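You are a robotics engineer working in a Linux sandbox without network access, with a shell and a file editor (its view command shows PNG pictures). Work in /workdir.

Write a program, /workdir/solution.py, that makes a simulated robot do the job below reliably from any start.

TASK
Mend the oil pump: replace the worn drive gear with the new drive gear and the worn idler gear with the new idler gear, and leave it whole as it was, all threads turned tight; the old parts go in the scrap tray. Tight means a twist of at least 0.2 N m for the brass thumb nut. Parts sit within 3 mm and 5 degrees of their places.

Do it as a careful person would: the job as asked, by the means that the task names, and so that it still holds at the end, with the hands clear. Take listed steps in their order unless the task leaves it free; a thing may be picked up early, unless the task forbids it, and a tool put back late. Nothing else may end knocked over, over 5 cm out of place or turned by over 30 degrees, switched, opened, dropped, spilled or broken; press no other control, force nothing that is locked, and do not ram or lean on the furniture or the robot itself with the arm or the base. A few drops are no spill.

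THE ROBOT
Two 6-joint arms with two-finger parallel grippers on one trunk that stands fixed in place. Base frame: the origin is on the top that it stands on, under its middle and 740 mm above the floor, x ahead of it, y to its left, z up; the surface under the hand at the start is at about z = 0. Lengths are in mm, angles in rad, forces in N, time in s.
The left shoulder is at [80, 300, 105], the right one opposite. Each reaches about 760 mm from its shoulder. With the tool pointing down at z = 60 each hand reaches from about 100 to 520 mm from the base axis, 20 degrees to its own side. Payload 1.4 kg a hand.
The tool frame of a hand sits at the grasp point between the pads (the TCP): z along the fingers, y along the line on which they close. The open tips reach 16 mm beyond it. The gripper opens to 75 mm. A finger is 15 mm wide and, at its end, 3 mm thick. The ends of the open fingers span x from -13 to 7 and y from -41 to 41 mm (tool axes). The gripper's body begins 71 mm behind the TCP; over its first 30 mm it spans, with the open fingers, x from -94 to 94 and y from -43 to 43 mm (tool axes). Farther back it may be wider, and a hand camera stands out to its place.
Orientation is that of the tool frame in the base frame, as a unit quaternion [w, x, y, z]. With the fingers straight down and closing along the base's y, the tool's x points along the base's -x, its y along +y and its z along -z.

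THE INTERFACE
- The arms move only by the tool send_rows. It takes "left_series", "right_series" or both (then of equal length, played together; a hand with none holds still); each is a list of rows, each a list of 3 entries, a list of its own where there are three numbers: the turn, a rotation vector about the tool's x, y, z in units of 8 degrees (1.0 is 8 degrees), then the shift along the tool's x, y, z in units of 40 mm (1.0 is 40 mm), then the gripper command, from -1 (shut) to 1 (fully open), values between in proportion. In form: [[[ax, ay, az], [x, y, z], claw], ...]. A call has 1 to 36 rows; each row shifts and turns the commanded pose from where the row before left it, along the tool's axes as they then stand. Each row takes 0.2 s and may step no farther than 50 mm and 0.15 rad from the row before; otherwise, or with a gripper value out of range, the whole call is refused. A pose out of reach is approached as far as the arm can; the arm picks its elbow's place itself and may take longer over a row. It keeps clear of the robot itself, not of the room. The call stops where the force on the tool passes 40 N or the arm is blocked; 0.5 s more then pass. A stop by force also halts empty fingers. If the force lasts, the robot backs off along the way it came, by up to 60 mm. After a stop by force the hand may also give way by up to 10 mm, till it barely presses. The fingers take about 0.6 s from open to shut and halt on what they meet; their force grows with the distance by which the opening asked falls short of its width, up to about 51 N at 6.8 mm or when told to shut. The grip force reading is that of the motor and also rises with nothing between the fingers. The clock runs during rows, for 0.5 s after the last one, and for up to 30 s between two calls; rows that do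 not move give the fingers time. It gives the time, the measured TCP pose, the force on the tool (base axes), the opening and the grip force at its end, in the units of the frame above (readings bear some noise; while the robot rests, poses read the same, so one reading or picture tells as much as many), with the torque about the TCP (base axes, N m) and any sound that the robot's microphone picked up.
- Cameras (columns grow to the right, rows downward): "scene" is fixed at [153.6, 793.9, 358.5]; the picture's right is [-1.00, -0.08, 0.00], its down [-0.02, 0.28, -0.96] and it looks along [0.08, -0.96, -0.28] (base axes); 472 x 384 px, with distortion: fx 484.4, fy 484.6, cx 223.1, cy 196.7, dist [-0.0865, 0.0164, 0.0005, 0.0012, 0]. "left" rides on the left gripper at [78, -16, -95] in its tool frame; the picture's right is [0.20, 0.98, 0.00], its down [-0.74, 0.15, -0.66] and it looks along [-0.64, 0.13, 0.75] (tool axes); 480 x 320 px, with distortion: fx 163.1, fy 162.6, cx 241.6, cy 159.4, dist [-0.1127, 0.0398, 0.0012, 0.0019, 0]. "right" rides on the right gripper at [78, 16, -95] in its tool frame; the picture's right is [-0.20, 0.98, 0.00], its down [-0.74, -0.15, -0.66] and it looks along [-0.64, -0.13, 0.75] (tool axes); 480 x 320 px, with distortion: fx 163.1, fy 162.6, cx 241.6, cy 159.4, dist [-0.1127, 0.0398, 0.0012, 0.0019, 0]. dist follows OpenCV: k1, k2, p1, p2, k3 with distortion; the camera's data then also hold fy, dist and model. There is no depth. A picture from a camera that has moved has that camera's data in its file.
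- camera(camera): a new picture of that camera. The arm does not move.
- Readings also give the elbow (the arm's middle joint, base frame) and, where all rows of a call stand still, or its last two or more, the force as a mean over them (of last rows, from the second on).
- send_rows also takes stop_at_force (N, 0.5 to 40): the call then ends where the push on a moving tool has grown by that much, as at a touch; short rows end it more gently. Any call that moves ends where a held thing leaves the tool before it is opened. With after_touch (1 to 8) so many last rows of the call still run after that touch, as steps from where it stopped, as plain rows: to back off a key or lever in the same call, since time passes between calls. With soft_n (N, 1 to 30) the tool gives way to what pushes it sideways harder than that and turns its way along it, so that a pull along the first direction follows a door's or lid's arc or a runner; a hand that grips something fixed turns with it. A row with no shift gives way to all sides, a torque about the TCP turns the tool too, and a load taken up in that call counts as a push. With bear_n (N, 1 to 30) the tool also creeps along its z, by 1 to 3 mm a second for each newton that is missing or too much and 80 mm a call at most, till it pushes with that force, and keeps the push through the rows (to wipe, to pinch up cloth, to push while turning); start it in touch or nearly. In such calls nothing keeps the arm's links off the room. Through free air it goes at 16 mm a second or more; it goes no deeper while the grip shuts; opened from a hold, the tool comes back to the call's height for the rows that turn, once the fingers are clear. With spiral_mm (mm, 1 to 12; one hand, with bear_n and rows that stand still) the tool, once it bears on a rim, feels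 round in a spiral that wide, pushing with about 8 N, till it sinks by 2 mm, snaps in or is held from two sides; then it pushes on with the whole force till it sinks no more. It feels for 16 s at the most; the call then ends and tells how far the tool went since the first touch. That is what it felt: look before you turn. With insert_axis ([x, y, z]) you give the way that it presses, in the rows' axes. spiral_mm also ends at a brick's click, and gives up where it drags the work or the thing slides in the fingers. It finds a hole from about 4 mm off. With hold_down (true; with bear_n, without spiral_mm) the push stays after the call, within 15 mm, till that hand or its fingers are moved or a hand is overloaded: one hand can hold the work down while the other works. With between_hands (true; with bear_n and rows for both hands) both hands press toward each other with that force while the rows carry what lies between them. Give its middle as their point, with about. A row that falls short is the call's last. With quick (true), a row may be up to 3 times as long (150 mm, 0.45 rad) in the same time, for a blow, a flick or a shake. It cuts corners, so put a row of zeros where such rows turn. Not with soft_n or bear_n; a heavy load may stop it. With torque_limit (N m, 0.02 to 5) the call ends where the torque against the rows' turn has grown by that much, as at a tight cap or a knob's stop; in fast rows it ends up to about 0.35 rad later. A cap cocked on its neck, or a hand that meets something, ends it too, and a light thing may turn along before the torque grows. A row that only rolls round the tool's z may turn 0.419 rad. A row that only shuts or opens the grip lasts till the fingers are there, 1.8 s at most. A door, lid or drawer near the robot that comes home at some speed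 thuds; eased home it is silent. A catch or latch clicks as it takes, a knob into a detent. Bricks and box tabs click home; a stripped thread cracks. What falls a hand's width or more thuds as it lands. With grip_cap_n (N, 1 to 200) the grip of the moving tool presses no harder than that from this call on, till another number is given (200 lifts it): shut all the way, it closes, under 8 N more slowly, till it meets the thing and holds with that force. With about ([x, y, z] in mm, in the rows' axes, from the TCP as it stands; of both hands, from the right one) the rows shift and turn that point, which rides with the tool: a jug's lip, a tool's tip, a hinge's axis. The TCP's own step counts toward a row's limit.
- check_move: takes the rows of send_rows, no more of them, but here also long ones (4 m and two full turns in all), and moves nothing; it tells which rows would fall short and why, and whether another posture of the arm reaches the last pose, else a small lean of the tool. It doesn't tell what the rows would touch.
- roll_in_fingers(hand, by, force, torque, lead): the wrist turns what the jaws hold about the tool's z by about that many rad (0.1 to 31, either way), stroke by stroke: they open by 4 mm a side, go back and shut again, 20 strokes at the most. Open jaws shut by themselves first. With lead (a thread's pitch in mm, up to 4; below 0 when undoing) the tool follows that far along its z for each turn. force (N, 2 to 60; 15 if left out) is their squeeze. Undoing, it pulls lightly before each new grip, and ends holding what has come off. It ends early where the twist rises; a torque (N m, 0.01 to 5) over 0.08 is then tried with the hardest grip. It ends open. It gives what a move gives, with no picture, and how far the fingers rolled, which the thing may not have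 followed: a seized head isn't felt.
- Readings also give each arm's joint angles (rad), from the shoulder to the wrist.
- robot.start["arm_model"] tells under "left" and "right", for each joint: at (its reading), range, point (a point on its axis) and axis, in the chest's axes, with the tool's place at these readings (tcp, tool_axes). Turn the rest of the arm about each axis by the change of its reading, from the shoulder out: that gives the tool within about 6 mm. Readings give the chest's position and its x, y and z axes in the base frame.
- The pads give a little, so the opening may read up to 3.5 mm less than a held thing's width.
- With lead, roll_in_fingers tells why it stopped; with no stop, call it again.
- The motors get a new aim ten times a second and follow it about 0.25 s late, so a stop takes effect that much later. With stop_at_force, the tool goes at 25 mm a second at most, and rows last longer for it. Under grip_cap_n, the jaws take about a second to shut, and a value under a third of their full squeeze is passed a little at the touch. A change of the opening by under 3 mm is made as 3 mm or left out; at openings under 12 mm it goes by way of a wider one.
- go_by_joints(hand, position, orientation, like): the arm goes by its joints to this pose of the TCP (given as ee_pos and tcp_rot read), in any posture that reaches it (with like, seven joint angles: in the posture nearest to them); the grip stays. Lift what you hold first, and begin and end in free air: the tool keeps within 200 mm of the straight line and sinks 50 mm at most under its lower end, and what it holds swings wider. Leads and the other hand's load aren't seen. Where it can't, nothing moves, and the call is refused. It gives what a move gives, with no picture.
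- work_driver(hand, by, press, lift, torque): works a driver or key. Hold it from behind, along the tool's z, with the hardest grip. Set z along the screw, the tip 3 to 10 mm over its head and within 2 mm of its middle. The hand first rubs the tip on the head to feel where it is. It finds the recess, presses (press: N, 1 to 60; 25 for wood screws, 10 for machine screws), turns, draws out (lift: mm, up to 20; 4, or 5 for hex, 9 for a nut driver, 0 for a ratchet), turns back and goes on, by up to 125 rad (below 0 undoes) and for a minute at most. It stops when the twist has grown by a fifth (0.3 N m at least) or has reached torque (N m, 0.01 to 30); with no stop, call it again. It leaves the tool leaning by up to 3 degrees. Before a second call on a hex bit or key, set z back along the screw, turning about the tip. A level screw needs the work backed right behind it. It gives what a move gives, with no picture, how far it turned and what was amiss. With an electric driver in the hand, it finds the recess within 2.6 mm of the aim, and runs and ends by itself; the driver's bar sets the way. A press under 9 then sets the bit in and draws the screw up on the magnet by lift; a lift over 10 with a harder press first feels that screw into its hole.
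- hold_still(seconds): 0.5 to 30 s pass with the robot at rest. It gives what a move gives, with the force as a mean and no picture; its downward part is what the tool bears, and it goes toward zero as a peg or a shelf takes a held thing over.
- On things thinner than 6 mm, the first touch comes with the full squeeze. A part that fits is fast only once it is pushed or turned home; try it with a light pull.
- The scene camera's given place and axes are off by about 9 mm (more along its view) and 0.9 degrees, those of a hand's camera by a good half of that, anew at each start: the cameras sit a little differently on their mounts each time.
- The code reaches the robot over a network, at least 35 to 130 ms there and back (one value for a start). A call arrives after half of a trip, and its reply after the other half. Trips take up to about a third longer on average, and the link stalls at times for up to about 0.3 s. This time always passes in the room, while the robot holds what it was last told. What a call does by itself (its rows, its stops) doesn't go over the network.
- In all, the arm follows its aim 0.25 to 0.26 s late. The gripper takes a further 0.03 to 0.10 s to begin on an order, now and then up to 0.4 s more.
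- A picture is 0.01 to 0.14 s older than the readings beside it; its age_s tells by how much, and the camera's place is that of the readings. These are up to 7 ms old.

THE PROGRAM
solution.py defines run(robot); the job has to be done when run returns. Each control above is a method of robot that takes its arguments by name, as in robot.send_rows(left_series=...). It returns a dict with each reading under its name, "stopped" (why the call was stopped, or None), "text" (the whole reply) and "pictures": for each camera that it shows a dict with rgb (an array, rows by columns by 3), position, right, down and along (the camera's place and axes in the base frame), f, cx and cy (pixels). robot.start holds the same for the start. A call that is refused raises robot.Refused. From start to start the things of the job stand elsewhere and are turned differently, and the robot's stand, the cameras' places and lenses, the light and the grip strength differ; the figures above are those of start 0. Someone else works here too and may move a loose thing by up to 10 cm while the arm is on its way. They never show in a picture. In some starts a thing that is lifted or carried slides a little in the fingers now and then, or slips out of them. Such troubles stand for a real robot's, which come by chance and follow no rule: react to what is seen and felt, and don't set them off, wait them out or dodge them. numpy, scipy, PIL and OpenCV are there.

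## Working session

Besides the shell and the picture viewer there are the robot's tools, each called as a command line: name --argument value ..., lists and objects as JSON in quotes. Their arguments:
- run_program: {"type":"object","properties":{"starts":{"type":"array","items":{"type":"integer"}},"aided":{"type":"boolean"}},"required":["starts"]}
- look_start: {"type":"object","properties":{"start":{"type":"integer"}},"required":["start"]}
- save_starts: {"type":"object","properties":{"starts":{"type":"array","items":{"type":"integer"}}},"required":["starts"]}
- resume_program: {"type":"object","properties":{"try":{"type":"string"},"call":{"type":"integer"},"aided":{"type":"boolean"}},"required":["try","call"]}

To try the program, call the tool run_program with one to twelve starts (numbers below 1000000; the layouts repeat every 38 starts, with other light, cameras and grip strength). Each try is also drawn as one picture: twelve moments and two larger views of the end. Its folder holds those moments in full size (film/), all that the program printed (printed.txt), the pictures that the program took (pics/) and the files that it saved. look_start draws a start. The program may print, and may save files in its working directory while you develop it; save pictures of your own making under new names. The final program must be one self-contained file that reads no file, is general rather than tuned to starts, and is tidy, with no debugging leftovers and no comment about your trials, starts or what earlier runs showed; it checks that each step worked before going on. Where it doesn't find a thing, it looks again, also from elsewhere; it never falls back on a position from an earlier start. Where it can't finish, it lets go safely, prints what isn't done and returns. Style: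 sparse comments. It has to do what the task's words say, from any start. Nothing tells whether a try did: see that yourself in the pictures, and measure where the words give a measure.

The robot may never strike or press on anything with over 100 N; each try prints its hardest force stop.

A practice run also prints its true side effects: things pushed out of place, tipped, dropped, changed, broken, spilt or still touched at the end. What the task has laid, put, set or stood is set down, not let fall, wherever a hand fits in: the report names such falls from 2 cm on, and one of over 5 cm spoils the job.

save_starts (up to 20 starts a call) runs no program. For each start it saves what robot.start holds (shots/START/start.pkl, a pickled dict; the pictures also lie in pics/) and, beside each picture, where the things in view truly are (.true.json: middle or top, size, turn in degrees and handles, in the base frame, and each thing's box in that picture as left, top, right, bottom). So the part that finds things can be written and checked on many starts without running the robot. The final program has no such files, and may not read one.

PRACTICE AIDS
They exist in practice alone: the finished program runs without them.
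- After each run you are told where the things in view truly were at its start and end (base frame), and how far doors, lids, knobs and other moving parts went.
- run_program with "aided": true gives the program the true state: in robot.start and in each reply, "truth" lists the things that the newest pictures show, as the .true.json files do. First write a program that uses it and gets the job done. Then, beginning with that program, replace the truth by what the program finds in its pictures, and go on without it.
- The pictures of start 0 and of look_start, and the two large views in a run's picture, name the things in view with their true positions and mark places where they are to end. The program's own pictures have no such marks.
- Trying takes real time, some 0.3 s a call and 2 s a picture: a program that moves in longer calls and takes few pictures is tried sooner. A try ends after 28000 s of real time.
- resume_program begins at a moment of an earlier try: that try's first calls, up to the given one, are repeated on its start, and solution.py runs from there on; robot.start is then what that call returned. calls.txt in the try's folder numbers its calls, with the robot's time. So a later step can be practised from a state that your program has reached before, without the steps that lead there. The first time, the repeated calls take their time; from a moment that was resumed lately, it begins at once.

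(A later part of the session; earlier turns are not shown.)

View /workdir/view/a.png

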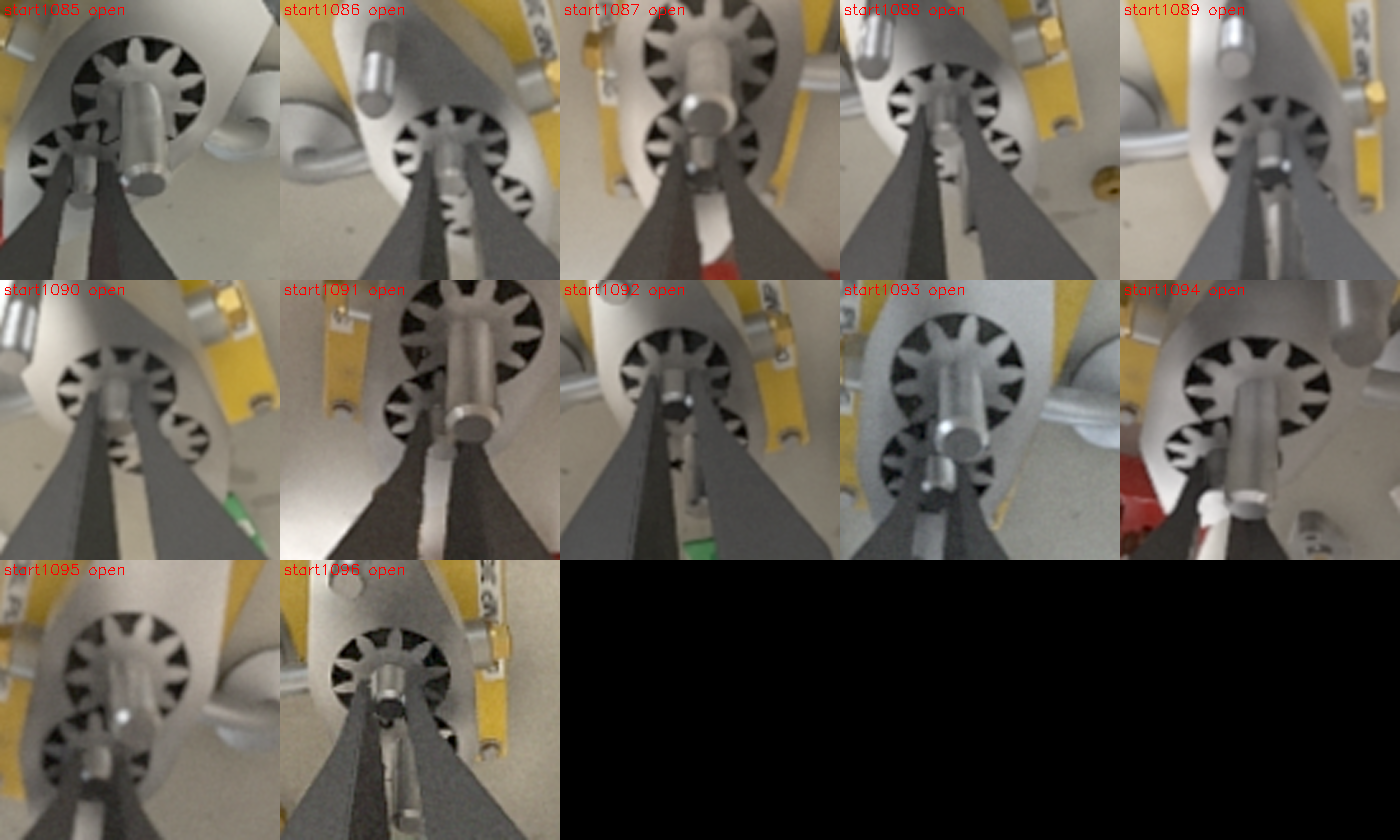

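View /workdir/view/b.png

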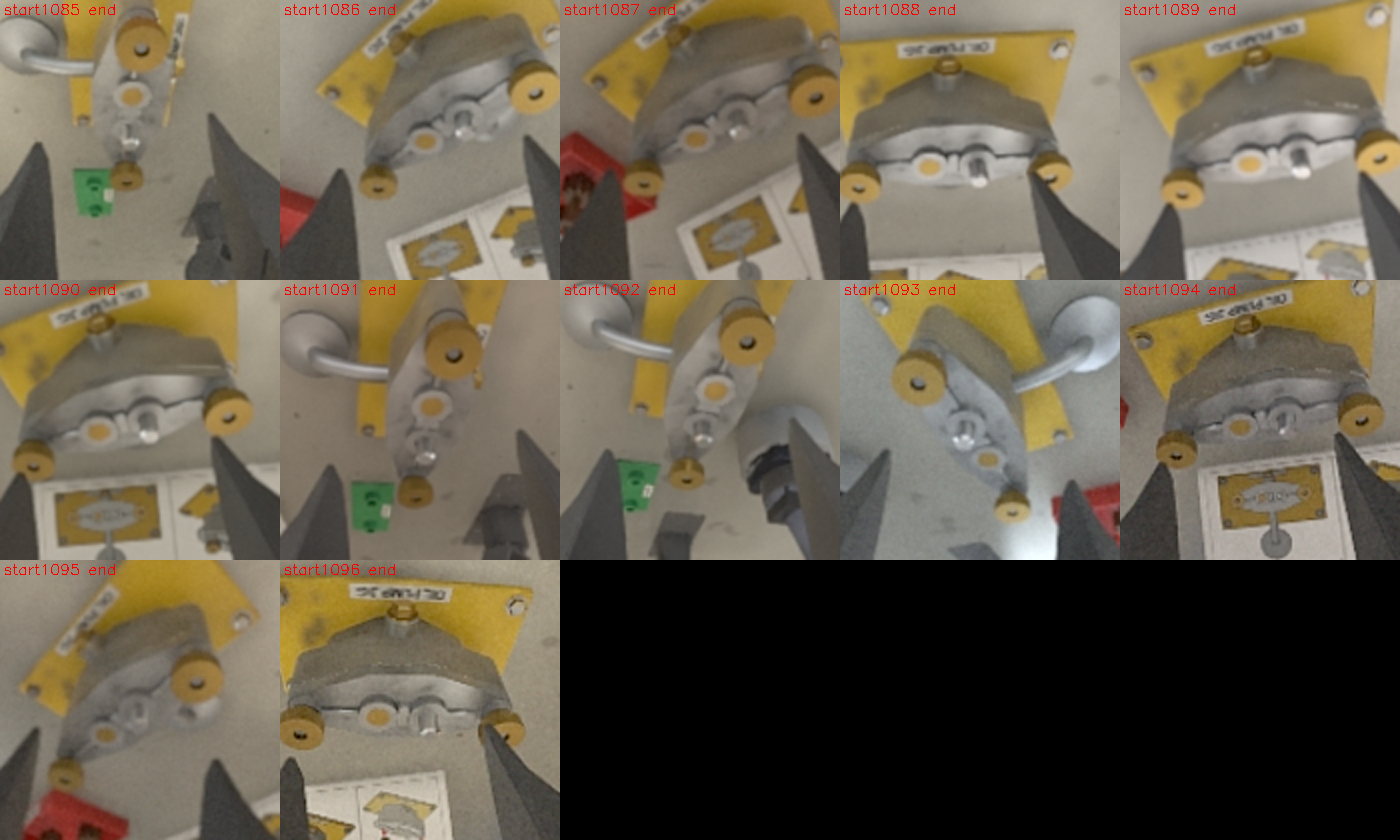

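run_program --starts '[1097,1098,1099,1100,1101,1102,1103,1104,1105,1106,1107,1108]'

```text
start 1097: the program ran to its end; ended at 1269 s after 608 calls; force stops 0; side effects: none; picture: runs/082_start1097/film.png
truly, at the start (base frame, mm): new drive gear middle [301.0, 92.0, 34.0], turned -43.0 degrees; new idler gear middle [308.0, 406.0, 25.0], turned 12.0 degrees; pump cover middle [170.0, 50.0, 79.0], turned -90.0 degrees; brass thumb nut middle [170.0, 112.0, 95.0], turned -90.0 degrees; brass thumb nut middle [170.0, -12.0, 95.0], turned -90.0 degrees; worn drive gear middle [170.0, 66.0, 69.0], turned -90.0 degrees; scrap tray middle [287.0, -156.0, 15.0], turned -113.0 degrees; leaflet middle [536.0, -13.0, 133.0], turned -87.0 degrees
truly, at the end (base frame, mm): new drive gear middle [170.0, 66.0, 69.0], turned -125.0 degrees; pump cover middle [170.0, 50.0, 79.0], turned -90.0 degrees; brass thumb nut middle [170.0, 112.0, 95.0], turned 22.0 degrees; brass thumb nut middle [170.0, -12.0, 95.0], turned -6.0 degrees; worn drive gear middle [260.0, -177.0, 38.0], turned -172.0 degrees; worn idler gear middle [316.0, -134.0, 29.0], turned -130.0 degrees; scrap tray top [287.0, -156.0, 4.0], turned -113.0 degrees; scrap tray middle [287.0, -156.0, 15.0], turned -113.0 degrees; exhaust valve box middle [-90.0, -350.0, 14.0], turned -96.0 degrees
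A thumb nut is tight: the twist reads 0.47 N m.
A thumb nut is tight: the twist reads 0.53 N m.
The pump is mended.

start 1098: the program ran to its end; ended at 1068 s after 527 calls; force stops 0; side effects: none; picture: runs/082_start1098/film.png
truly, at the start (base frame, mm): new drive gear middle [388.0, 155.0, 34.0], turned 160.0 degrees; new idler gear middle [236.0, 84.0, 25.0], turned -91.0 degrees; pump cover middle [220.0, -50.0, 79.0], turned -90.0 degrees; brass thumb nut middle [220.0, 12.0, 95.0], turned -90.0 degrees; brass thumb nut middle [220.0, -112.0, 95.0], turned -90.0 degrees; scrap tray top [366.0, -271.0, 4.0], turned -99.0 degrees; scrap tray middle [366.0, -271.0, 15.0], turned -99.0 degrees; leaflet middle [588.0, 23.0, 133.0], turned -91.0 degrees
truly, at the end (base frame, mm): new drive gear middle [220.0, -34.0, 69.0], turned 91.0 degrees; pump cover middle [220.0, -50.0, 79.0], turned -90.0 degrees; brass thumb nut middle [220.0, 12.0, 95.0], turned -17.0 degrees; brass thumb nut middle [220.0, -112.0, 95.0], turned 23.0 degrees; worn drive gear middle [346.0, -296.0, 38.0], turned -110.0 degrees; worn idler gear middle [388.0, -245.0, 29.0], turned -152.0 degrees; scrap tray top [366.0, -271.0, 4.0], turned -99.0 degrees; exhaust valve box middle [-40.0, -450.0, 14.0], turned -96.0 degrees; scrap tray middle [366.0, -271.0, 15.0], turned -99.0 degrees
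A thumb nut is tight: the twist reads 0.52 N m.
A thumb nut is tight: the twist reads 0.52 N m.
The pump is mended.

start 1099: the program ran to its end; ended at 903 s after 494 calls; force stops 0; side effects: none; picture: runs/082_start1099/film.png
truly, at the start (base frame, mm): new drive gear middle [401.0, 237.0, 34.0], turned 155.0 degrees; new idler gear middle [356.0, 9.0, 25.0], turned -98.0 degrees; pump cover middle [270.0, -100.0, 79.0], turned -90.0 degrees; brass thumb nut middle [270.0, -38.0, 95.0], turned -90.0 degrees; brass thumb nut middle [270.0, -162.0, 95.0], turned -90.0 degrees; worn drive gear middle [270.0, -84.0, 69.0], turned -90.0 degrees; scrap tray top [269.0, -348.0, 4.0], turned -61.0 degrees; scrap tray middle [269.0, -348.0, 15.0], turned -61.0 degrees; leaflet middle [634.0, -25.0, 133.0], turned -87.0 degrees
truly, at the end (base frame, mm): new drive gear middle [270.0, -84.0, 69.0], turned 90.0 degrees; new idler gear middle [270.0, -116.0, 60.0], turned -37.0 degrees; pump cover middle [271.0, -100.0, 79.0], turned -90.0 degrees; brass thumb nut middle [270.0, -38.0, 95.0], turned 60.0 degrees; brass thumb nut middle [270.0, -162.0, 95.0], turned 0.0 degrees; worn drive gear middle [243.0, -332.0, 38.0], turned 146.0 degrees; worn idler gear middle [303.0, -368.0, 29.0], turned -89.0 degrees; scrap tray top [269.0, -347.0, 4.0], turned -61.0 degrees; scrap tray middle [269.0, -347.0, 15.0], turned -61.0 degrees; exhaust valve box middle [10.0, -500.0, 14.0], turned -96.0 degrees
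A thumb nut is tight: the twist reads 0.54 N m.
A thumb nut is tight: the twist reads 0.55 N m.
The pump is mended.

start 1100: the program ran to its end; ended at 1059 s after 537 calls; force stops 0; side effects: none; picture: runs/082_start1100/film.png
truly, at the start (base frame, mm): new drive gear middle [330.0, 86.0, 34.0], turned -150.0 degrees; new idler gear middle [433.0, 229.0, 25.0], turned -177.0 degrees; pump cover middle [220.0, -50.0, 79.0], turned -90.0 degrees; brass thumb nut middle [220.0, 12.0, 95.0], turned -90.0 degrees; brass thumb nut middle [220.0, -112.0, 95.0], turned -90.0 degrees; worn drive gear middle [220.0, -34.0, 69.0], turned -90.0 degrees; scrap tray top [221.0, -382.0, 4.0], turned -104.0 degrees; scrap tray middle [221.0, -382.0, 15.0], turned -104.0 degrees; leaflet middle [450.0, -173.0, 133.0], turned -91.0 degrees; exhaust valve box middle [-40.0, -450.0, 14.0], turned -96.0 degrees
truly, at the end (base frame, mm): new drive gear middle [220.0, -34.0, 69.0], turned 90.0 degrees; pump cover middle [220.0, -50.0, 79.0], turned -90.0 degrees; brass thumb nut middle [220.0, 12.0, 95.0], turned 6.0 degrees; brass thumb nut middle [220.0, -112.0, 95.0], turned 49.0 degrees; worn drive gear middle [197.0, -411.0, 38.0], turned 118.0 degrees; worn idler gear middle [245.0, -360.0, 29.0], turned -113.0 degrees; scrap tray top [221.0, -382.0, 4.0], turned -104.0 degrees; scrap tray middle [221.0, -382.0, 15.0], turned -104.0 degrees; exhaust valve box middle [-40.0, -450.0, 14.0], turned -96.0 degrees; leaflet middle [450.0, -173.0, 133.0], turned -91.0 degrees
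A thumb nut is tight: the twist reads 0.48 N m.
A thumb nut is tight: the twist reads 0.47 N m.
The pump is mended.

start 1101: the program ran to its end; ended at 1186 s after 604 calls; force stops 0; side effects: none; picture: runs/082_start1101/film.png
truly, at the start (base frame, mm): new drive gear middle [368.0, 163.0, 18.0], turned -66.0 degrees; new idler gear middle [193.0, 118.0, 25.0], turned -93.0 degrees; pump cover middle [270.0, -100.0, 79.0], turned -90.0 degrees; brass thumb nut middle [270.0, -38.0, 95.0], turned -90.0 degrees; worn drive gear middle [270.0, -84.0, 69.0], turned -90.0 degrees; scrap tray top [261.0, -400.0, 4.0], turned -50.0 degrees; scrap tray middle [261.0, -400.0, 15.0], turned -50.0 degrees; leaflet middle [626.0, -39.0, 133.0], turned -89.0 degrees
truly, at the end (base frame, mm): new drive gear middle [270.0, -84.0, 69.0], turned 162.0 degrees; new idler gear middle [270.0, -116.0, 60.0], turned -73.0 degrees; pump cover middle [271.0, -100.0, 79.0], turned -90.0 degrees; brass thumb nut middle [270.0, -38.0, 95.0], turned 28.0 degrees; brass thumb nut middle [270.0, -162.0, 95.0], turned 29.0 degrees; worn drive gear middle [257.0, -367.0, 38.0], turned -176.0 degrees; worn idler gear middle [270.0, -439.0, 29.0], turned -60.0 degrees; scrap tray top [261.0, -400.0, 4.0], turned -50.0 degrees; scrap tray middle [261.0, -400.0, 15.0], turned -50.0 degrees; exhaust valve box middle [10.0, -500.0, 14.0], turned -96.0 degrees
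A thumb nut is tight: the twist reads 0.58 N m.
A thumb nut is tight: the twist reads 0.57 N m.
The pump is mended.

start 1102: the program ran to its end; ended at 1264 s after 634 calls; force stops 0; side effects: none; picture: runs/082_start1102/film.png
truly, at the start (base frame, mm): new drive gear middle [261.0, 268.0, 34.0], turned -5.0 degrees; new idler gear middle [192.0, -234.0, 25.0], turned -59.0 degrees; pump cover middle [270.0, -100.0, 79.0], turned -90.0 degrees; brass thumb nut middle [270.0, -38.0, 95.0], turned -90.0 degrees; brass thumb nut middle [270.0, -162.0, 95.0], turned -90.0 degrees; worn drive gear middle [270.0, -84.0, 69.0], turned -90.0 degrees; scrap tray middle [203.0, -424.0, 15.0], turned -101.0 degrees; leaflet middle [521.0, -12.0, 133.0], turned -102.0 degrees
truly, at the end (base frame, mm): new drive gear middle [270.0, -84.0, 69.0], turned 91.0 degrees; new idler gear middle [270.0, -116.0, 60.0], turned 73.0 degrees; pump cover middle [270.0, -99.0, 79.0], turned -90.0 degrees; brass thumb nut middle [270.0, -38.0, 95.0], turned 5.0 degrees; brass thumb nut middle [270.0, -162.0, 95.0], turned -11.0 degrees; worn drive gear middle [180.0, -453.0, 38.0], turned 105.0 degrees; worn idler gear middle [226.0, -400.0, 29.0], turned -105.0 degrees; scrap tray top [203.0, -424.0, 4.0], turned -101.0 degrees; scrap tray middle [203.0, -424.0, 15.0], turned -101.0 degrees; exhaust valve box middle [10.0, -500.0, 14.0], turned -96.0 degrees
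A thumb nut is tight: the twist reads 0.50 N m.
A thumb nut is tight: the twist reads 0.47 N m.
The pump is mended.

start 1103: the program ran to its end; ended at 935 s after 510 calls; force stops 0; side effects: none; picture: runs/082_start1103/film.png
truly, at the start (base frame, mm): new drive gear middle [348.0, 29.0, 34.0], turned -93.0 degrees; new idler gear middle [347.0, -171.0, 25.0], turned -96.0 degrees; pump cover middle [270.0, -100.0, 79.0], turned -90.0 degrees; brass thumb nut middle [270.0, -38.0, 95.0], turned -90.0 degrees; brass thumb nut middle [270.0, -162.0, 95.0], turned -90.0 degrees; worn drive gear middle [270.0, -84.0, 69.0], turned -90.0 degrees; scrap tray top [233.0, -331.0, 4.0], turned -60.0 degrees; scrap tray middle [233.0, -331.0, 15.0], turned -60.0 degrees; leaflet middle [545.0, 32.0, 133.0], turned -109.0 degrees
truly, at the end (base frame, mm): new drive gear middle [270.0, -84.0, 69.0], turned -89.0 degrees; new idler gear middle [270.0, -116.0, 60.0], turned 34.0 degrees; pump cover middle [270.0, -100.0, 79.0], turned -90.0 degrees; brass thumb nut middle [270.0, -38.0, 95.0], turned 32.0 degrees; brass thumb nut middle [270.0, -162.0, 95.0], turned 30.0 degrees; worn drive gear middle [236.0, -370.0, 38.0], turned 137.0 degrees; worn idler gear middle [238.0, -298.0, 29.0], turned -71.0 degrees; scrap tray top [233.0, -331.0, 4.0], turned -60.0 degrees; scrap tray middle [233.0, -331.0, 15.0], turned -60.0 degrees; exhaust valve box middle [10.0, -500.0, 14.0], turned -96.0 degrees
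A thumb nut is tight: the twist reads 0.51 N m.
A thumb nut is tight: the twist reads 0.56 N m.
The pump is mended.

start 1104: the program ran to its end; ended at 1122 s after 707 calls; force stops 0; side effects: none; picture: runs/082_start1104/film.png
truly, at the start (base frame, mm): new drive gear middle [85.0, 141.0, 34.0], turned 33.0 degrees; new idler gear middle [96.0, -9.0, 25.0], turned 140.0 degrees; pump cover middle [170.0, -150.0, 79.0], turned -90.0 degrees; brass thumb nut middle [170.0, -88.0, 95.0], turned -90.0 degrees; brass thumb nut middle [170.0, -212.0, 95.0], turned -90.0 degrees; worn drive gear middle [170.0, -134.0, 69.0], turned -90.0 degrees; scrap tray top [272.0, -419.0, 4.0], turned -53.0 degrees; scrap tray middle [272.0, -419.0, 15.0], turned -53.0 degrees; leaflet middle [408.0, -43.0, 133.0], turned -84.0 degrees
truly, at the end (base frame, mm): new drive gear middle [170.0, -134.0, 69.0], turned -17.0 degrees; pump cover middle [170.0, -150.0, 79.0], turned -90.0 degrees; brass thumb nut middle [170.0, -88.0, 95.0], turned 32.0 degrees; brass thumb nut middle [170.0, -212.0, 95.0], turned -56.0 degrees; worn drive gear middle [244.0, -409.0, 38.0], turned 176.0 degrees; worn idler gear middle [305.0, -434.0, 29.0], turned -6.0 degrees; scrap tray top [272.0, -419.0, 4.0], turned -53.0 degrees; scrap tray middle [272.0, -419.0, 15.0], turned -53.0 degrees; exhaust valve box middle [-90.0, -550.0, 14.0], turned -96.0 degrees
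A thumb nut is tight: the twist reads 0.61 N m.
A thumb nut is tight: the twist reads 0.61 N m.
The pump is mended.

start 1105: the program ran to its end; ended at 1162 s after 604 calls; force stops 0; side effects: none; picture: runs/082_start1105/film.png
truly, at the start (base frame, mm): new drive gear middle [296.0, 327.0, 34.0], turned 125.0 degrees; new idler gear middle [44.0, 84.0, 25.0], turned 158.0 degrees; pump cover middle [220.0, -50.0, 79.0], turned -90.0 degrees; brass thumb nut middle [220.0, 12.0, 95.0], turned -90.0 degrees; brass thumb nut middle [220.0, -112.0, 95.0], turned -90.0 degrees; worn drive gear middle [220.0, -34.0, 69.0], turned -90.0 degrees; scrap tray top [356.0, -298.0, 4.0], turned -72.0 degrees; scrap tray middle [356.0, -298.0, 15.0], turned -72.0 degrees; leaflet middle [513.0, 37.0, 133.0], turned -90.0 degrees
truly, at the end (base frame, mm): new drive gear middle [220.0, -34.0, 69.0], turned -162.0 degrees; pump cover middle [220.0, -50.0, 79.0], turned -90.0 degrees; brass thumb nut middle [220.0, 12.0, 95.0], turned -9.0 degrees; brass thumb nut middle [220.0, -112.0, 95.0], turned 21.0 degrees; worn drive gear middle [329.0, -277.0, 38.0], turned 160.0 degrees; worn idler gear middle [386.0, -322.0, 29.0], turned -168.0 degrees; scrap tray top [356.0, -298.0, 4.0], turned -72.0 degrees; scrap tray middle [356.0, -298.0, 15.0], turned -72.0 degrees; exhaust valve box middle [-40.0, -450.0, 14.0], turned -96.0 degrees
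A thumb nut is tight: the twist reads 0.54 N m.
A thumb nut is tight: the twist reads 0.54 N m.
The pump is mended.

start 1106: the program ran to its end; ended at 1233 s after 614 calls; force stops 0; side effects: none; picture: runs/082_start1106/film.png
truly, at the start (base frame, mm): new drive gear middle [445.0, -9.0, 34.0], turned -60.0 degrees; new idler gear middle [435.0, 191.0, 25.0], turned -113.0 degrees; pump cover middle [320.0, -150.0, 79.0], turned -90.0 degrees; brass thumb nut middle [320.0, -88.0, 95.0], turned -90.0 degrees; brass thumb nut middle [320.0, -212.0, 95.0], turned -90.0 degrees; worn drive gear middle [320.0, -134.0, 69.0], turned -90.0 degrees; scrap tray top [236.0, -354.0, 4.0], turned -88.0 degrees; scrap tray middle [236.0, -354.0, 15.0], turned -88.0 degrees; leaflet middle [616.0, -80.0, 133.0], turned -84.0 degrees; exhaust valve box middle [60.0, -550.0, 14.0], turned -96.0 degrees
truly, at the end (base frame, mm): new drive gear middle [320.0, -134.0, 69.0], turned -90.0 degrees; new idler gear middle [320.0, -166.0, 60.0], turned -72.0 degrees; pump cover middle [320.0, -151.0, 79.0], turned -90.0 degrees; brass thumb nut middle [320.0, -88.0, 95.0], turned -30.0 degrees; brass thumb nut middle [320.0, -212.0, 95.0], turned 17.0 degrees; worn drive gear middle [216.0, -327.0, 38.0], turned -120.0 degrees; worn idler gear middle [258.0, -385.0, 29.0], turned -49.0 degrees; scrap tray top [236.0, -354.0, 4.0], turned -88.0 degrees; scrap tray middle [236.0, -354.0, 15.0], turned -88.0 degrees; exhaust valve box middle [60.0, -550.0, 14.0], turned -96.0 degrees
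Trying to fit the new idler gear: the new idler gear is not where it was
A thumb nut is tight: the twist reads 0.58 N m.
A thumb nut is tight: the twist reads 0.64 N m.
The pump is mended.

start 1107: the program ran to its end; ended at 1197 s after 627 calls; force stops 0; side effects: none; picture: runs/082_start1107/film.png
truly, at the start (base frame, mm): new drive gear middle [436.0, 199.0, 34.0], turned -85.0 degrees; new idler gear middle [208.0, -112.0, 25.0], turned 48.0 degrees; pump cover middle [320.0, -150.0, 79.0], turned -90.0 degrees; brass thumb nut middle [320.0, -88.0, 95.0], turned -90.0 degrees; brass thumb nut middle [320.0, -212.0, 95.0], turned -90.0 degrees; worn drive gear middle [320.0, -134.0, 69.0], turned -90.0 degrees; scrap tray top [252.0, -371.0, 4.0], turned -120.0 degrees; scrap tray middle [252.0, -371.0, 15.0], turned -120.0 degrees; leaflet middle [572.0, -133.0, 133.0], turned -70.0 degrees; exhaust valve box middle [60.0, -550.0, 14.0], turned -96.0 degrees
truly, at the end (base frame, mm): new drive gear middle [320.0, -134.0, 69.0], turned -118.0 degrees; new idler gear middle [320.0, -166.0, 60.0], turned 64.0 degrees; pump cover middle [320.0, -150.0, 79.0], turned -90.0 degrees; brass thumb nut middle [320.0, -212.0, 95.0], turned -45.0 degrees; worn drive gear middle [226.0, -391.0, 38.0], turned -142.0 degrees; worn idler gear middle [282.0, -357.0, 29.0], turned 3.0 degrees; scrap tray top [252.0, -371.0, 4.0], turned -120.0 degrees; scrap tray middle [252.0, -371.0, 15.0], turned -120.0 degrees; exhaust valve box middle [60.0, -550.0, 14.0], turned -96.0 degrees
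A thumb nut is tight: the twist reads 0.55 N m.
A thumb nut is tight: the twist reads 0.63 N m.
The pump is mended.

start 1108: the program ran to its end; ended at 1088 s after 533 calls; force stops 0; side effects: none; picture: runs/082_start1108/film.png
truly, at the start (base frame, mm): new drive gear middle [214.0, 126.0, 34.0], turned -66.0 degrees; new idler gear middle [303.0, 17.0, 25.0], turned 162.0 degrees; pump cover middle [320.0, -150.0, 79.0], turned -90.0 degrees; brass thumb nut middle [320.0, -88.0, 95.0], turned -90.0 degrees; brass thumb nut middle [320.0, -212.0, 95.0], turned -90.0 degrees; worn drive gear middle [320.0, -134.0, 69.0], turned -90.0 degrees; scrap tray top [286.0, -469.0, 4.0], turned -113.0 degrees; leaflet middle [587.0, -204.0, 133.0], turned -111.0 degrees; scrap tray middle [286.0, -469.0, 15.0], turned -113.0 degrees; exhaust valve box middle [60.0, -550.0, 14.0], turned -96.0 degrees
truly, at the end (base frame, mm): new drive gear middle [320.0, -134.0, 69.0], turned -89.0 degrees; new idler gear middle [320.0, -166.0, 60.0], turned 34.0 degrees; pump cover middle [320.0, -150.0, 79.0], turned -90.0 degrees; brass thumb nut middle [320.0, -88.0, 95.0], turned -15.0 degrees; brass thumb nut middle [320.0, -212.0, 95.0], turned -52.0 degrees; worn drive gear middle [281.0, -439.0, 38.0], turned 123.0 degrees; worn idler gear middle [290.0, -505.0, 29.0], turned -117.0 degrees; scrap tray top [286.0, -469.0, 4.0], turned -113.0 degrees; scrap tray middle [286.0, -469.0, 15.0], turned -113.0 degrees; exhaust valve box middle [60.0, -550.0, 14.0], turned -96.0 degrees
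A thumb nut is tight: the twist reads 0.52 N m.
A thumb nut is tight: the twist reads 0.49 N m.
The pump is mended.
```

```bash
cd /workdir/tools && python3 verify.py 082 170,50 220,-50 270,-100 220,-50 270,-100 270,-100 270,-100 170,-150 220,-50 320,-150 320,-150 320,-150
```

```text
(no output)
```

View /workdir/view/a.png

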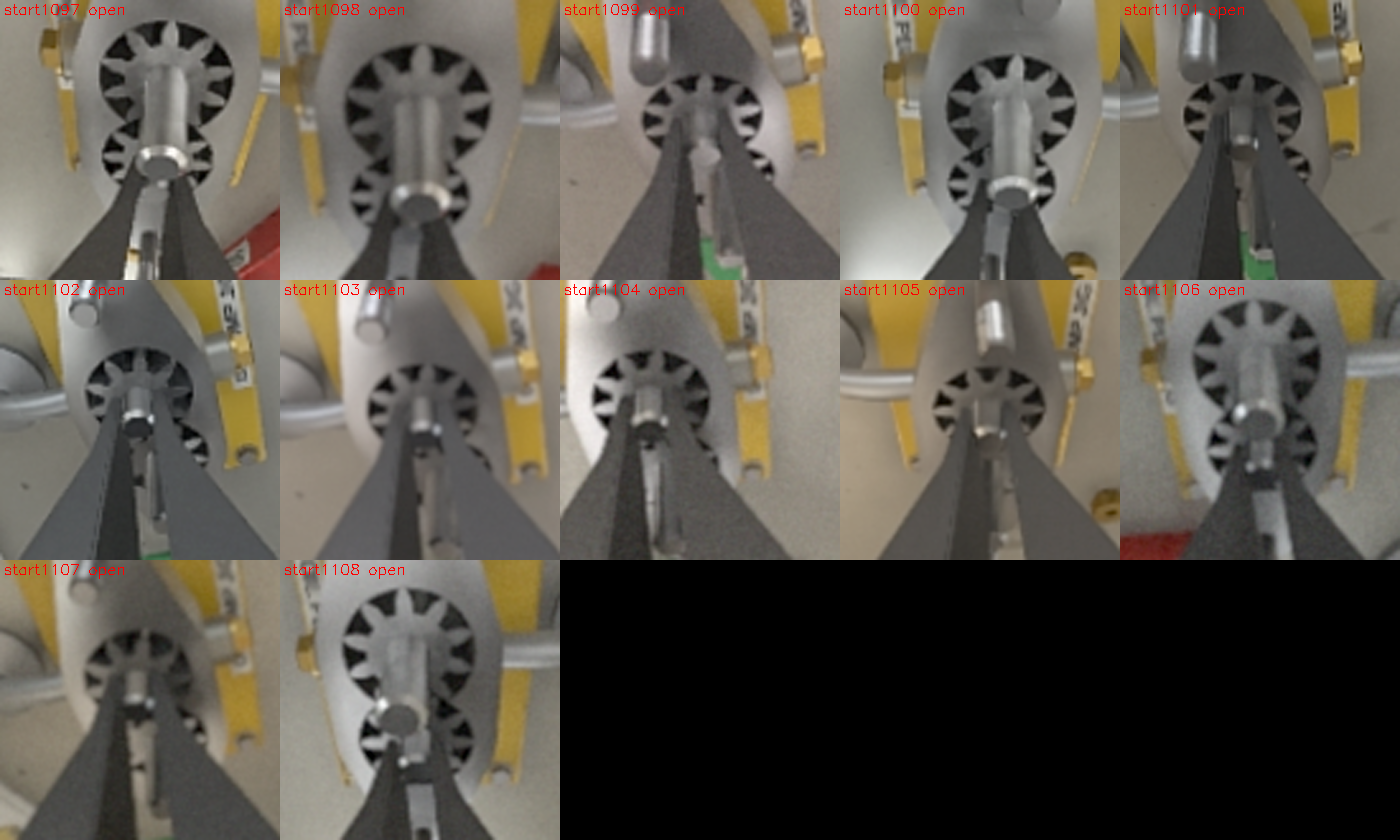

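View /workdir/view/b.png

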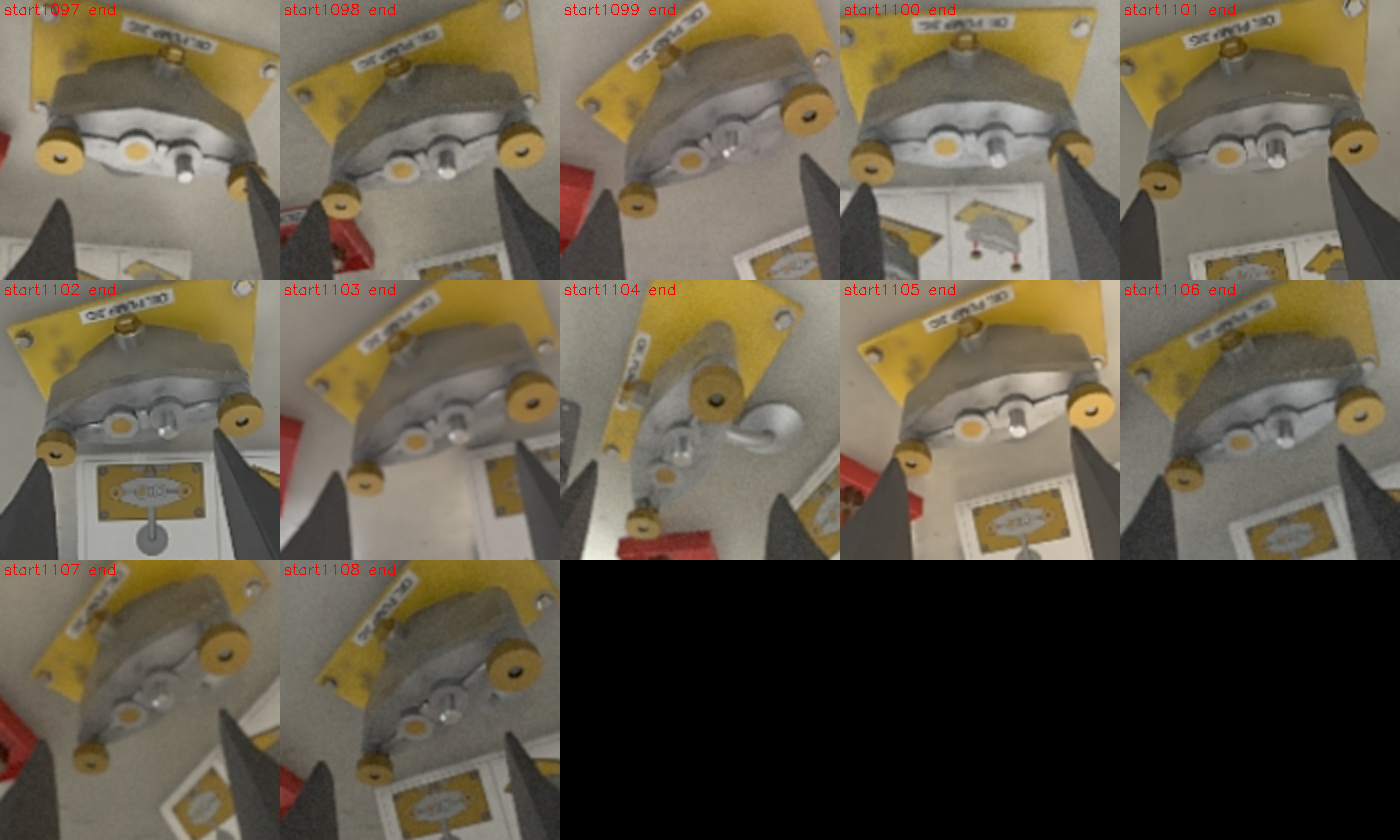

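run_program --starts '[1109,1110,1111,1112,1113,1114,1115]'

```text
start 1109: the program ran to its end; ended at 1613 s after 814 calls; force stops 0; side effects: none; picture: runs/083_start1109/film.png
truly, at the start (base frame, mm): new drive gear middle [324.0, 87.0, 34.0], turned 92.0 degrees; new idler gear middle [97.0, 18.0, 25.0], turned 107.0 degrees; pump cover middle [170.0, -100.0, 79.0], turned -90.0 degrees; brass thumb nut middle [170.0, -38.0, 95.0], turned -90.0 degrees; brass thumb nut middle [170.0, -162.0, 95.0], turned -90.0 degrees; worn drive gear middle [170.0, -84.0, 69.0], turned -90.0 degrees; scrap tray top [255.0, -353.0, 4.0], turned -115.0 degrees; scrap tray middle [255.0, -353.0, 15.0], turned -115.0 degrees; leaflet middle [518.0, 8.0, 133.0], turned -98.0 degrees
truly, at the end (base frame, mm): new drive gear middle [170.0, -84.0, 69.0], turned 54.0 degrees; new idler gear middle [170.0, -116.0, 60.0], turned 73.0 degrees; pump cover middle [170.0, -100.0, 79.0], turned -90.0 degrees; brass thumb nut middle [170.0, -38.0, 95.0], turned 45.0 degrees; brass thumb nut middle [170.0, -162.0, 95.0], turned 21.0 degrees; worn drive gear middle [231.0, -375.0, 38.0], turned -140.0 degrees; worn idler gear middle [288.0, -333.0, 29.0], turned -129.0 degrees; scrap tray top [254.0, -354.0, 4.0], turned -115.0 degrees; scrap tray middle [254.0, -354.0, 15.0], turned -115.0 degrees; exhaust valve box middle [-90.0, -500.0, 14.0], turned -96.0 degrees
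Trying to take the cover off: the cover slipped out
Trying to fit the new idler gear: no place to set the new idler gear down
Trying to fit the new idler gear: the new idler gear is not where it was
Trying to screw a thumb nut tight: the thumb nut slipped out
A thumb nut is tight: the twist reads 0.46 N m.
A thumb nut is tight: the twist reads 0.58 N m.
The pump is mended.

start 1110: the program ran to its end; ended at 1005 s after 538 calls; force stops 0; side effects: none; picture: runs/083_start1110/film.png
truly, at the start (base frame, mm): new drive gear middle [318.0, 149.0, 39.0], turned 36.0 degrees; new idler gear middle [305.0, -190.0, 33.0], turned -163.0 degrees; pump cover middle [270.0, -100.0, 79.0], turned -90.0 degrees; brass thumb nut middle [270.0, -38.0, 95.0], turned -90.0 degrees; brass thumb nut middle [270.0, -162.0, 95.0], turned -90.0 degrees; worn drive gear middle [270.0, -84.0, 69.0], turned -90.0 degrees; scrap tray top [227.0, -405.0, 4.0], turned -73.0 degrees; scrap tray middle [227.0, -405.0, 15.0], turned -73.0 degrees; leaflet middle [574.0, -116.0, 133.0], turned -78.0 degrees
truly, at the end (base frame, mm): new drive gear middle [270.0, -84.0, 69.0], turned -18.0 degrees; new idler gear middle [270.0, -116.0, 60.0], turned -2.0 degrees; pump cover middle [270.0, -99.0, 79.0], turned -90.0 degrees; brass thumb nut middle [270.0, -38.0, 95.0], turned 41.0 degrees; brass thumb nut middle [270.0, -162.0, 95.0], turned 35.0 degrees; worn drive gear middle [234.0, -373.0, 38.0], turned 134.0 degrees; worn idler gear middle [218.0, -439.0, 29.0], turned -70.0 degrees; scrap tray top [227.0, -405.0, 4.0], turned -73.0 degrees; scrap tray middle [227.0, -405.0, 15.0], turned -73.0 degrees; exhaust valve box middle [10.0, -500.0,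 14.0], turned -96.0 degrees
Trying to put the cover on: the cover is not where it was
A thumb nut is tight: the twist reads 0.48 N m.
A thumb nut is tight: the twist reads 0.54 N m.
The pump is mended.

start 1111: the program ran to its end; ended at 965 s after 506 calls; force stops 0; side effects: none; picture: runs/083_start1111/film.png
truly, at the start (base frame, mm): new drive gear middle [262.0, 120.0, 34.0], turned -112.0 degrees; new idler gear middle [387.0, 12.0, 25.0], turned -4.0 degrees; pump cover middle [320.0, -100.0, 79.0], turned -90.0 degrees; brass thumb nut middle [320.0, -38.0, 95.0], turned -90.0 degrees; brass thumb nut middle [320.0, -162.0, 95.0], turned -90.0 degrees; worn drive gear middle [320.0, -84.0, 69.0], turned -90.0 degrees; scrap tray top [243.0, -336.0, 4.0], turned -83.0 degrees; scrap tray middle [243.0, -336.0, 15.0], turned -83.0 degrees; leaflet middle [578.0, -108.0, 133.0], turned -76.0 degrees; exhaust valve box middle [60.0, -500.0, 14.0], turned -96.0 degrees
truly, at the end (base frame, mm): new drive gear middle [320.0, -84.0, 69.0], turned -125.0 degrees; new idler gear middle [320.0, -116.0, 60.0], turned 71.0 degrees; pump cover middle [320.0, -99.0, 79.0], turned -90.0 degrees; brass thumb nut middle [320.0, -38.0, 95.0], turned -53.0 degrees; brass thumb nut middle [320.0, -162.0, 95.0], turned 0.0 degrees; worn drive gear middle [229.0, -371.0, 38.0], turned 132.0 degrees; worn idler gear middle [258.0, -305.0, 29.0], turned 17.0 degrees; scrap tray top [243.0, -336.0, 4.0], turned -83.0 degrees; scrap tray middle [243.0, -336.0, 15.0], turned -83.0 degrees; exhaust valve box middle [60.0, -500.0, 14.0], turned -96.0 degrees
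Trying to unscrew a thumb nut: the thumb nut slipped out
A thumb nut is tight: the twist reads 0.58 N m.
A thumb nut is tight: the twist reads 0.48 N m.
The pump is mended.

start 1112: the program ran to its end; ended at 1373 s after 678 calls; force stops 0; side effects: none; picture: runs/083_start1112/film.png
truly, at the start (base frame, mm): new drive gear middle [370.0, 206.0, 34.0], turned 101.0 degrees; new idler gear middle [149.0, 178.0, 25.0], turned -138.0 degrees; pump cover middle [220.0, 0.0, 79.0], turned -90.0 degrees; brass thumb nut middle [220.0, 62.0, 95.0], turned -90.0 degrees; brass thumb nut middle [220.0, -62.0, 95.0], turned -90.0 degrees; worn drive gear middle [220.0, 16.0, 69.0], turned -90.0 degrees; scrap tray top [274.0, -277.0, 4.0], turned -121.0 degrees; scrap tray middle [274.0, -277.0, 15.0], turned -121.0 degrees; leaflet middle [558.0, -73.0, 133.0], turned -92.0 degrees
truly, at the end (base frame, mm): new drive gear middle [220.0, 16.0, 69.0], turned 55.0 degrees; pump cover middle [220.0, 0.0, 79.0], turned -90.0 degrees; brass thumb nut middle [220.0, 62.0, 95.0], turned 38.0 degrees; brass thumb nut middle [220.0, -62.0, 95.0], turned -122.0 degrees; worn drive gear middle [245.0, -291.0, 38.0], turned -110.0 degrees; worn idler gear middle [306.0, -260.0, 29.0], turned -107.0 degrees; scrap tray top [274.0, -277.0, 4.0], turned -121.0 degrees; scrap tray middle [274.0, -277.0, 15.0], turned -121.0 degrees; exhaust valve box middle [-40.0, -400.0, 14.0], turned -96.0 degrees
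A thumb nut is tight: the twist reads 0.55 N m.
A thumb nut is tight: the twist reads 0.69 N m.
The pump is mended.

start 1113: the program ran to its end; ended at 889 s after 474 calls; force stops 0; side effects: none; picture: runs/083_start1113/film.png
truly, at the start (base frame, mm): new drive gear middle [411.0, 233.0, 34.0], turned -154.0 degrees; new idler gear middle [420.0, 66.0, 25.0], turned -89.0 degrees; pump cover middle [320.0, -150.0, 79.0], turned -90.0 degrees; brass thumb nut middle [320.0, -88.0, 95.0], turned -90.0 degrees; brass thumb nut middle [320.0, -212.0, 95.0], turned -90.0 degrees; worn drive gear middle [320.0, -134.0, 69.0], turned -90.0 degrees; scrap tray top [263.0, -376.0, 4.0], turned -97.0 degrees; scrap tray middle [263.0, -376.0, 15.0], turned -97.0 degrees; leaflet middle [624.0, -23.0, 133.0], turned -72.0 degrees; exhaust valve box middle [60.0, -550.0, 14.0], turned -96.0 degrees
truly, at the end (base frame, mm): new drive gear middle [320.0, -134.0, 69.0], turned 126.0 degrees; pump cover middle [320.0, -150.0, 79.0], turned -90.0 degrees; brass thumb nut middle [320.0, -88.0, 95.0], turned 30.0 degrees; brass thumb nut middle [320.0, -212.0, 95.0], turned -81.0 degrees; worn drive gear middle [249.0, -347.0, 38.0], turned 143.0 degrees; worn idler gear middle [277.0, -411.0, 29.0], turned -100.0 degrees; scrap tray top [263.0, -376.0, 4.0], turned -97.0 degrees; scrap tray middle [263.0, -376.0, 15.0], turned -97.0 degrees; exhaust valve box middle [60.0, -550.0, 14.0], turned -96.0 degrees
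A thumb nut is tight: the twist reads 0.48 N m.
A thumb nut is tight: the twist reads 0.54 N m.
The pump is mended.

start 1114: the program ran to its end; ended at 1178 s after 617 calls; force stops 0; side effects: none; picture: runs/083_start1114/film.png
truly, at the start (base frame, mm): new drive gear middle [125.0, 30.0, 19.0], turned 7.0 degrees; new idler gear middle [112.0, -80.0, 25.0], turned -165.0 degrees; pump cover middle [170.0, -100.0, 79.0], turned -90.0 degrees; brass thumb nut middle [170.0, -38.0, 95.0], turned -90.0 degrees; brass thumb nut middle [170.0, -162.0, 95.0], turned -90.0 degrees; worn drive gear middle [170.0, -84.0, 69.0], turned -90.0 degrees; scrap tray top [228.0, -403.0, 4.0], turned -69.0 degrees; scrap tray middle [228.0, -403.0, 15.0], turned -69.0 degrees; leaflet middle [411.0, -69.0, 133.0], turned -87.0 degrees
truly, at the end (base frame, mm): new drive gear middle [170.0, -84.0, 69.0], turned 55.0 degrees; new idler gear middle [170.0, -116.0, 60.0], turned -73.0 degrees; pump cover middle [170.0, -99.0, 79.0], turned -90.0 degrees; brass thumb nut middle [170.0, -38.0, 95.0], turned 45.0 degrees; brass thumb nut middle [170.0, -162.0, 95.0], turned 10.0 degrees; worn drive gear middle [235.0, -371.0, 38.0], turned 113.0 degrees; worn idler gear middle [225.0, -439.0, 29.0], turned -42.0 degrees; scrap tray top [228.0, -403.0, 4.0], turned -69.0 degrees; scrap tray middle [228.0, -403.0, 15.0], turned -69.0 degrees; exhaust valve box middle [-90.0, -500.0, 14.0], turned -96.0 degrees; leaflet middle [411.0, -69.0, 133.0], turned -87.0 degrees
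A thumb nut is tight: the twist reads 0.54 N m.
A thumb nut is tight: the twist reads 0.51 N m.
The pump is mended.

start 1115: the program ran to its end; ended at 1371 s after 672 calls; force stops 0; side effects: none; picture: runs/083_start1115/film.png
truly, at the start (base frame, mm): new drive gear middle [383.0, 80.0, 34.0], turned 116.0 degrees; new idler gear middle [230.0, 274.0, 25.0], turned -100.0 degrees; pump cover middle [270.0, -100.0, 79.0], turned -90.0 degrees; brass thumb nut middle [270.0, -38.0, 95.0], turned -90.0 degrees; brass thumb nut middle [270.0, -162.0, 95.0], turned -90.0 degrees; worn drive gear middle [270.0, -84.0, 69.0], turned -90.0 degrees; scrap tray middle [245.0, -361.0, 15.0], turned -73.0 degrees; leaflet middle [557.0, -110.0, 133.0], turned -100.0 degrees
truly, at the end (base frame, mm): new drive gear middle [270.0, -84.0, 69.0], turned 54.0 degrees; new idler gear middle [270.0, -116.0, 60.0], turned -73.0 degrees; pump cover middle [270.0, -100.0, 79.0], turned -90.0 degrees; brass thumb nut middle [270.0, -38.0, 95.0], turned 1.0 degrees; brass thumb nut middle [270.0, -162.0, 95.0], turned 4.0 degrees; worn drive gear middle [236.0, -397.0, 38.0], turned 129.0 degrees; worn idler gear middle [254.0, -329.0, 29.0], turned -11.0 degrees; scrap tray top [245.0, -361.0, 4.0], turned -73.0 degrees; scrap tray middle [245.0, -361.0, 15.0], turned -73.0 degrees; exhaust valve box middle [10.0, -500.0, 14.0], turned -96.0 degrees
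Trying to fit the new idler gear: the new idler gear slipped out
Trying to fit the new idler gear: the new idler gear slipped out
A thumb nut is tight: the twist reads 0.50 N m.
A thumb nut is tight: the twist reads 0.49 N m.
The pump is mended.
```

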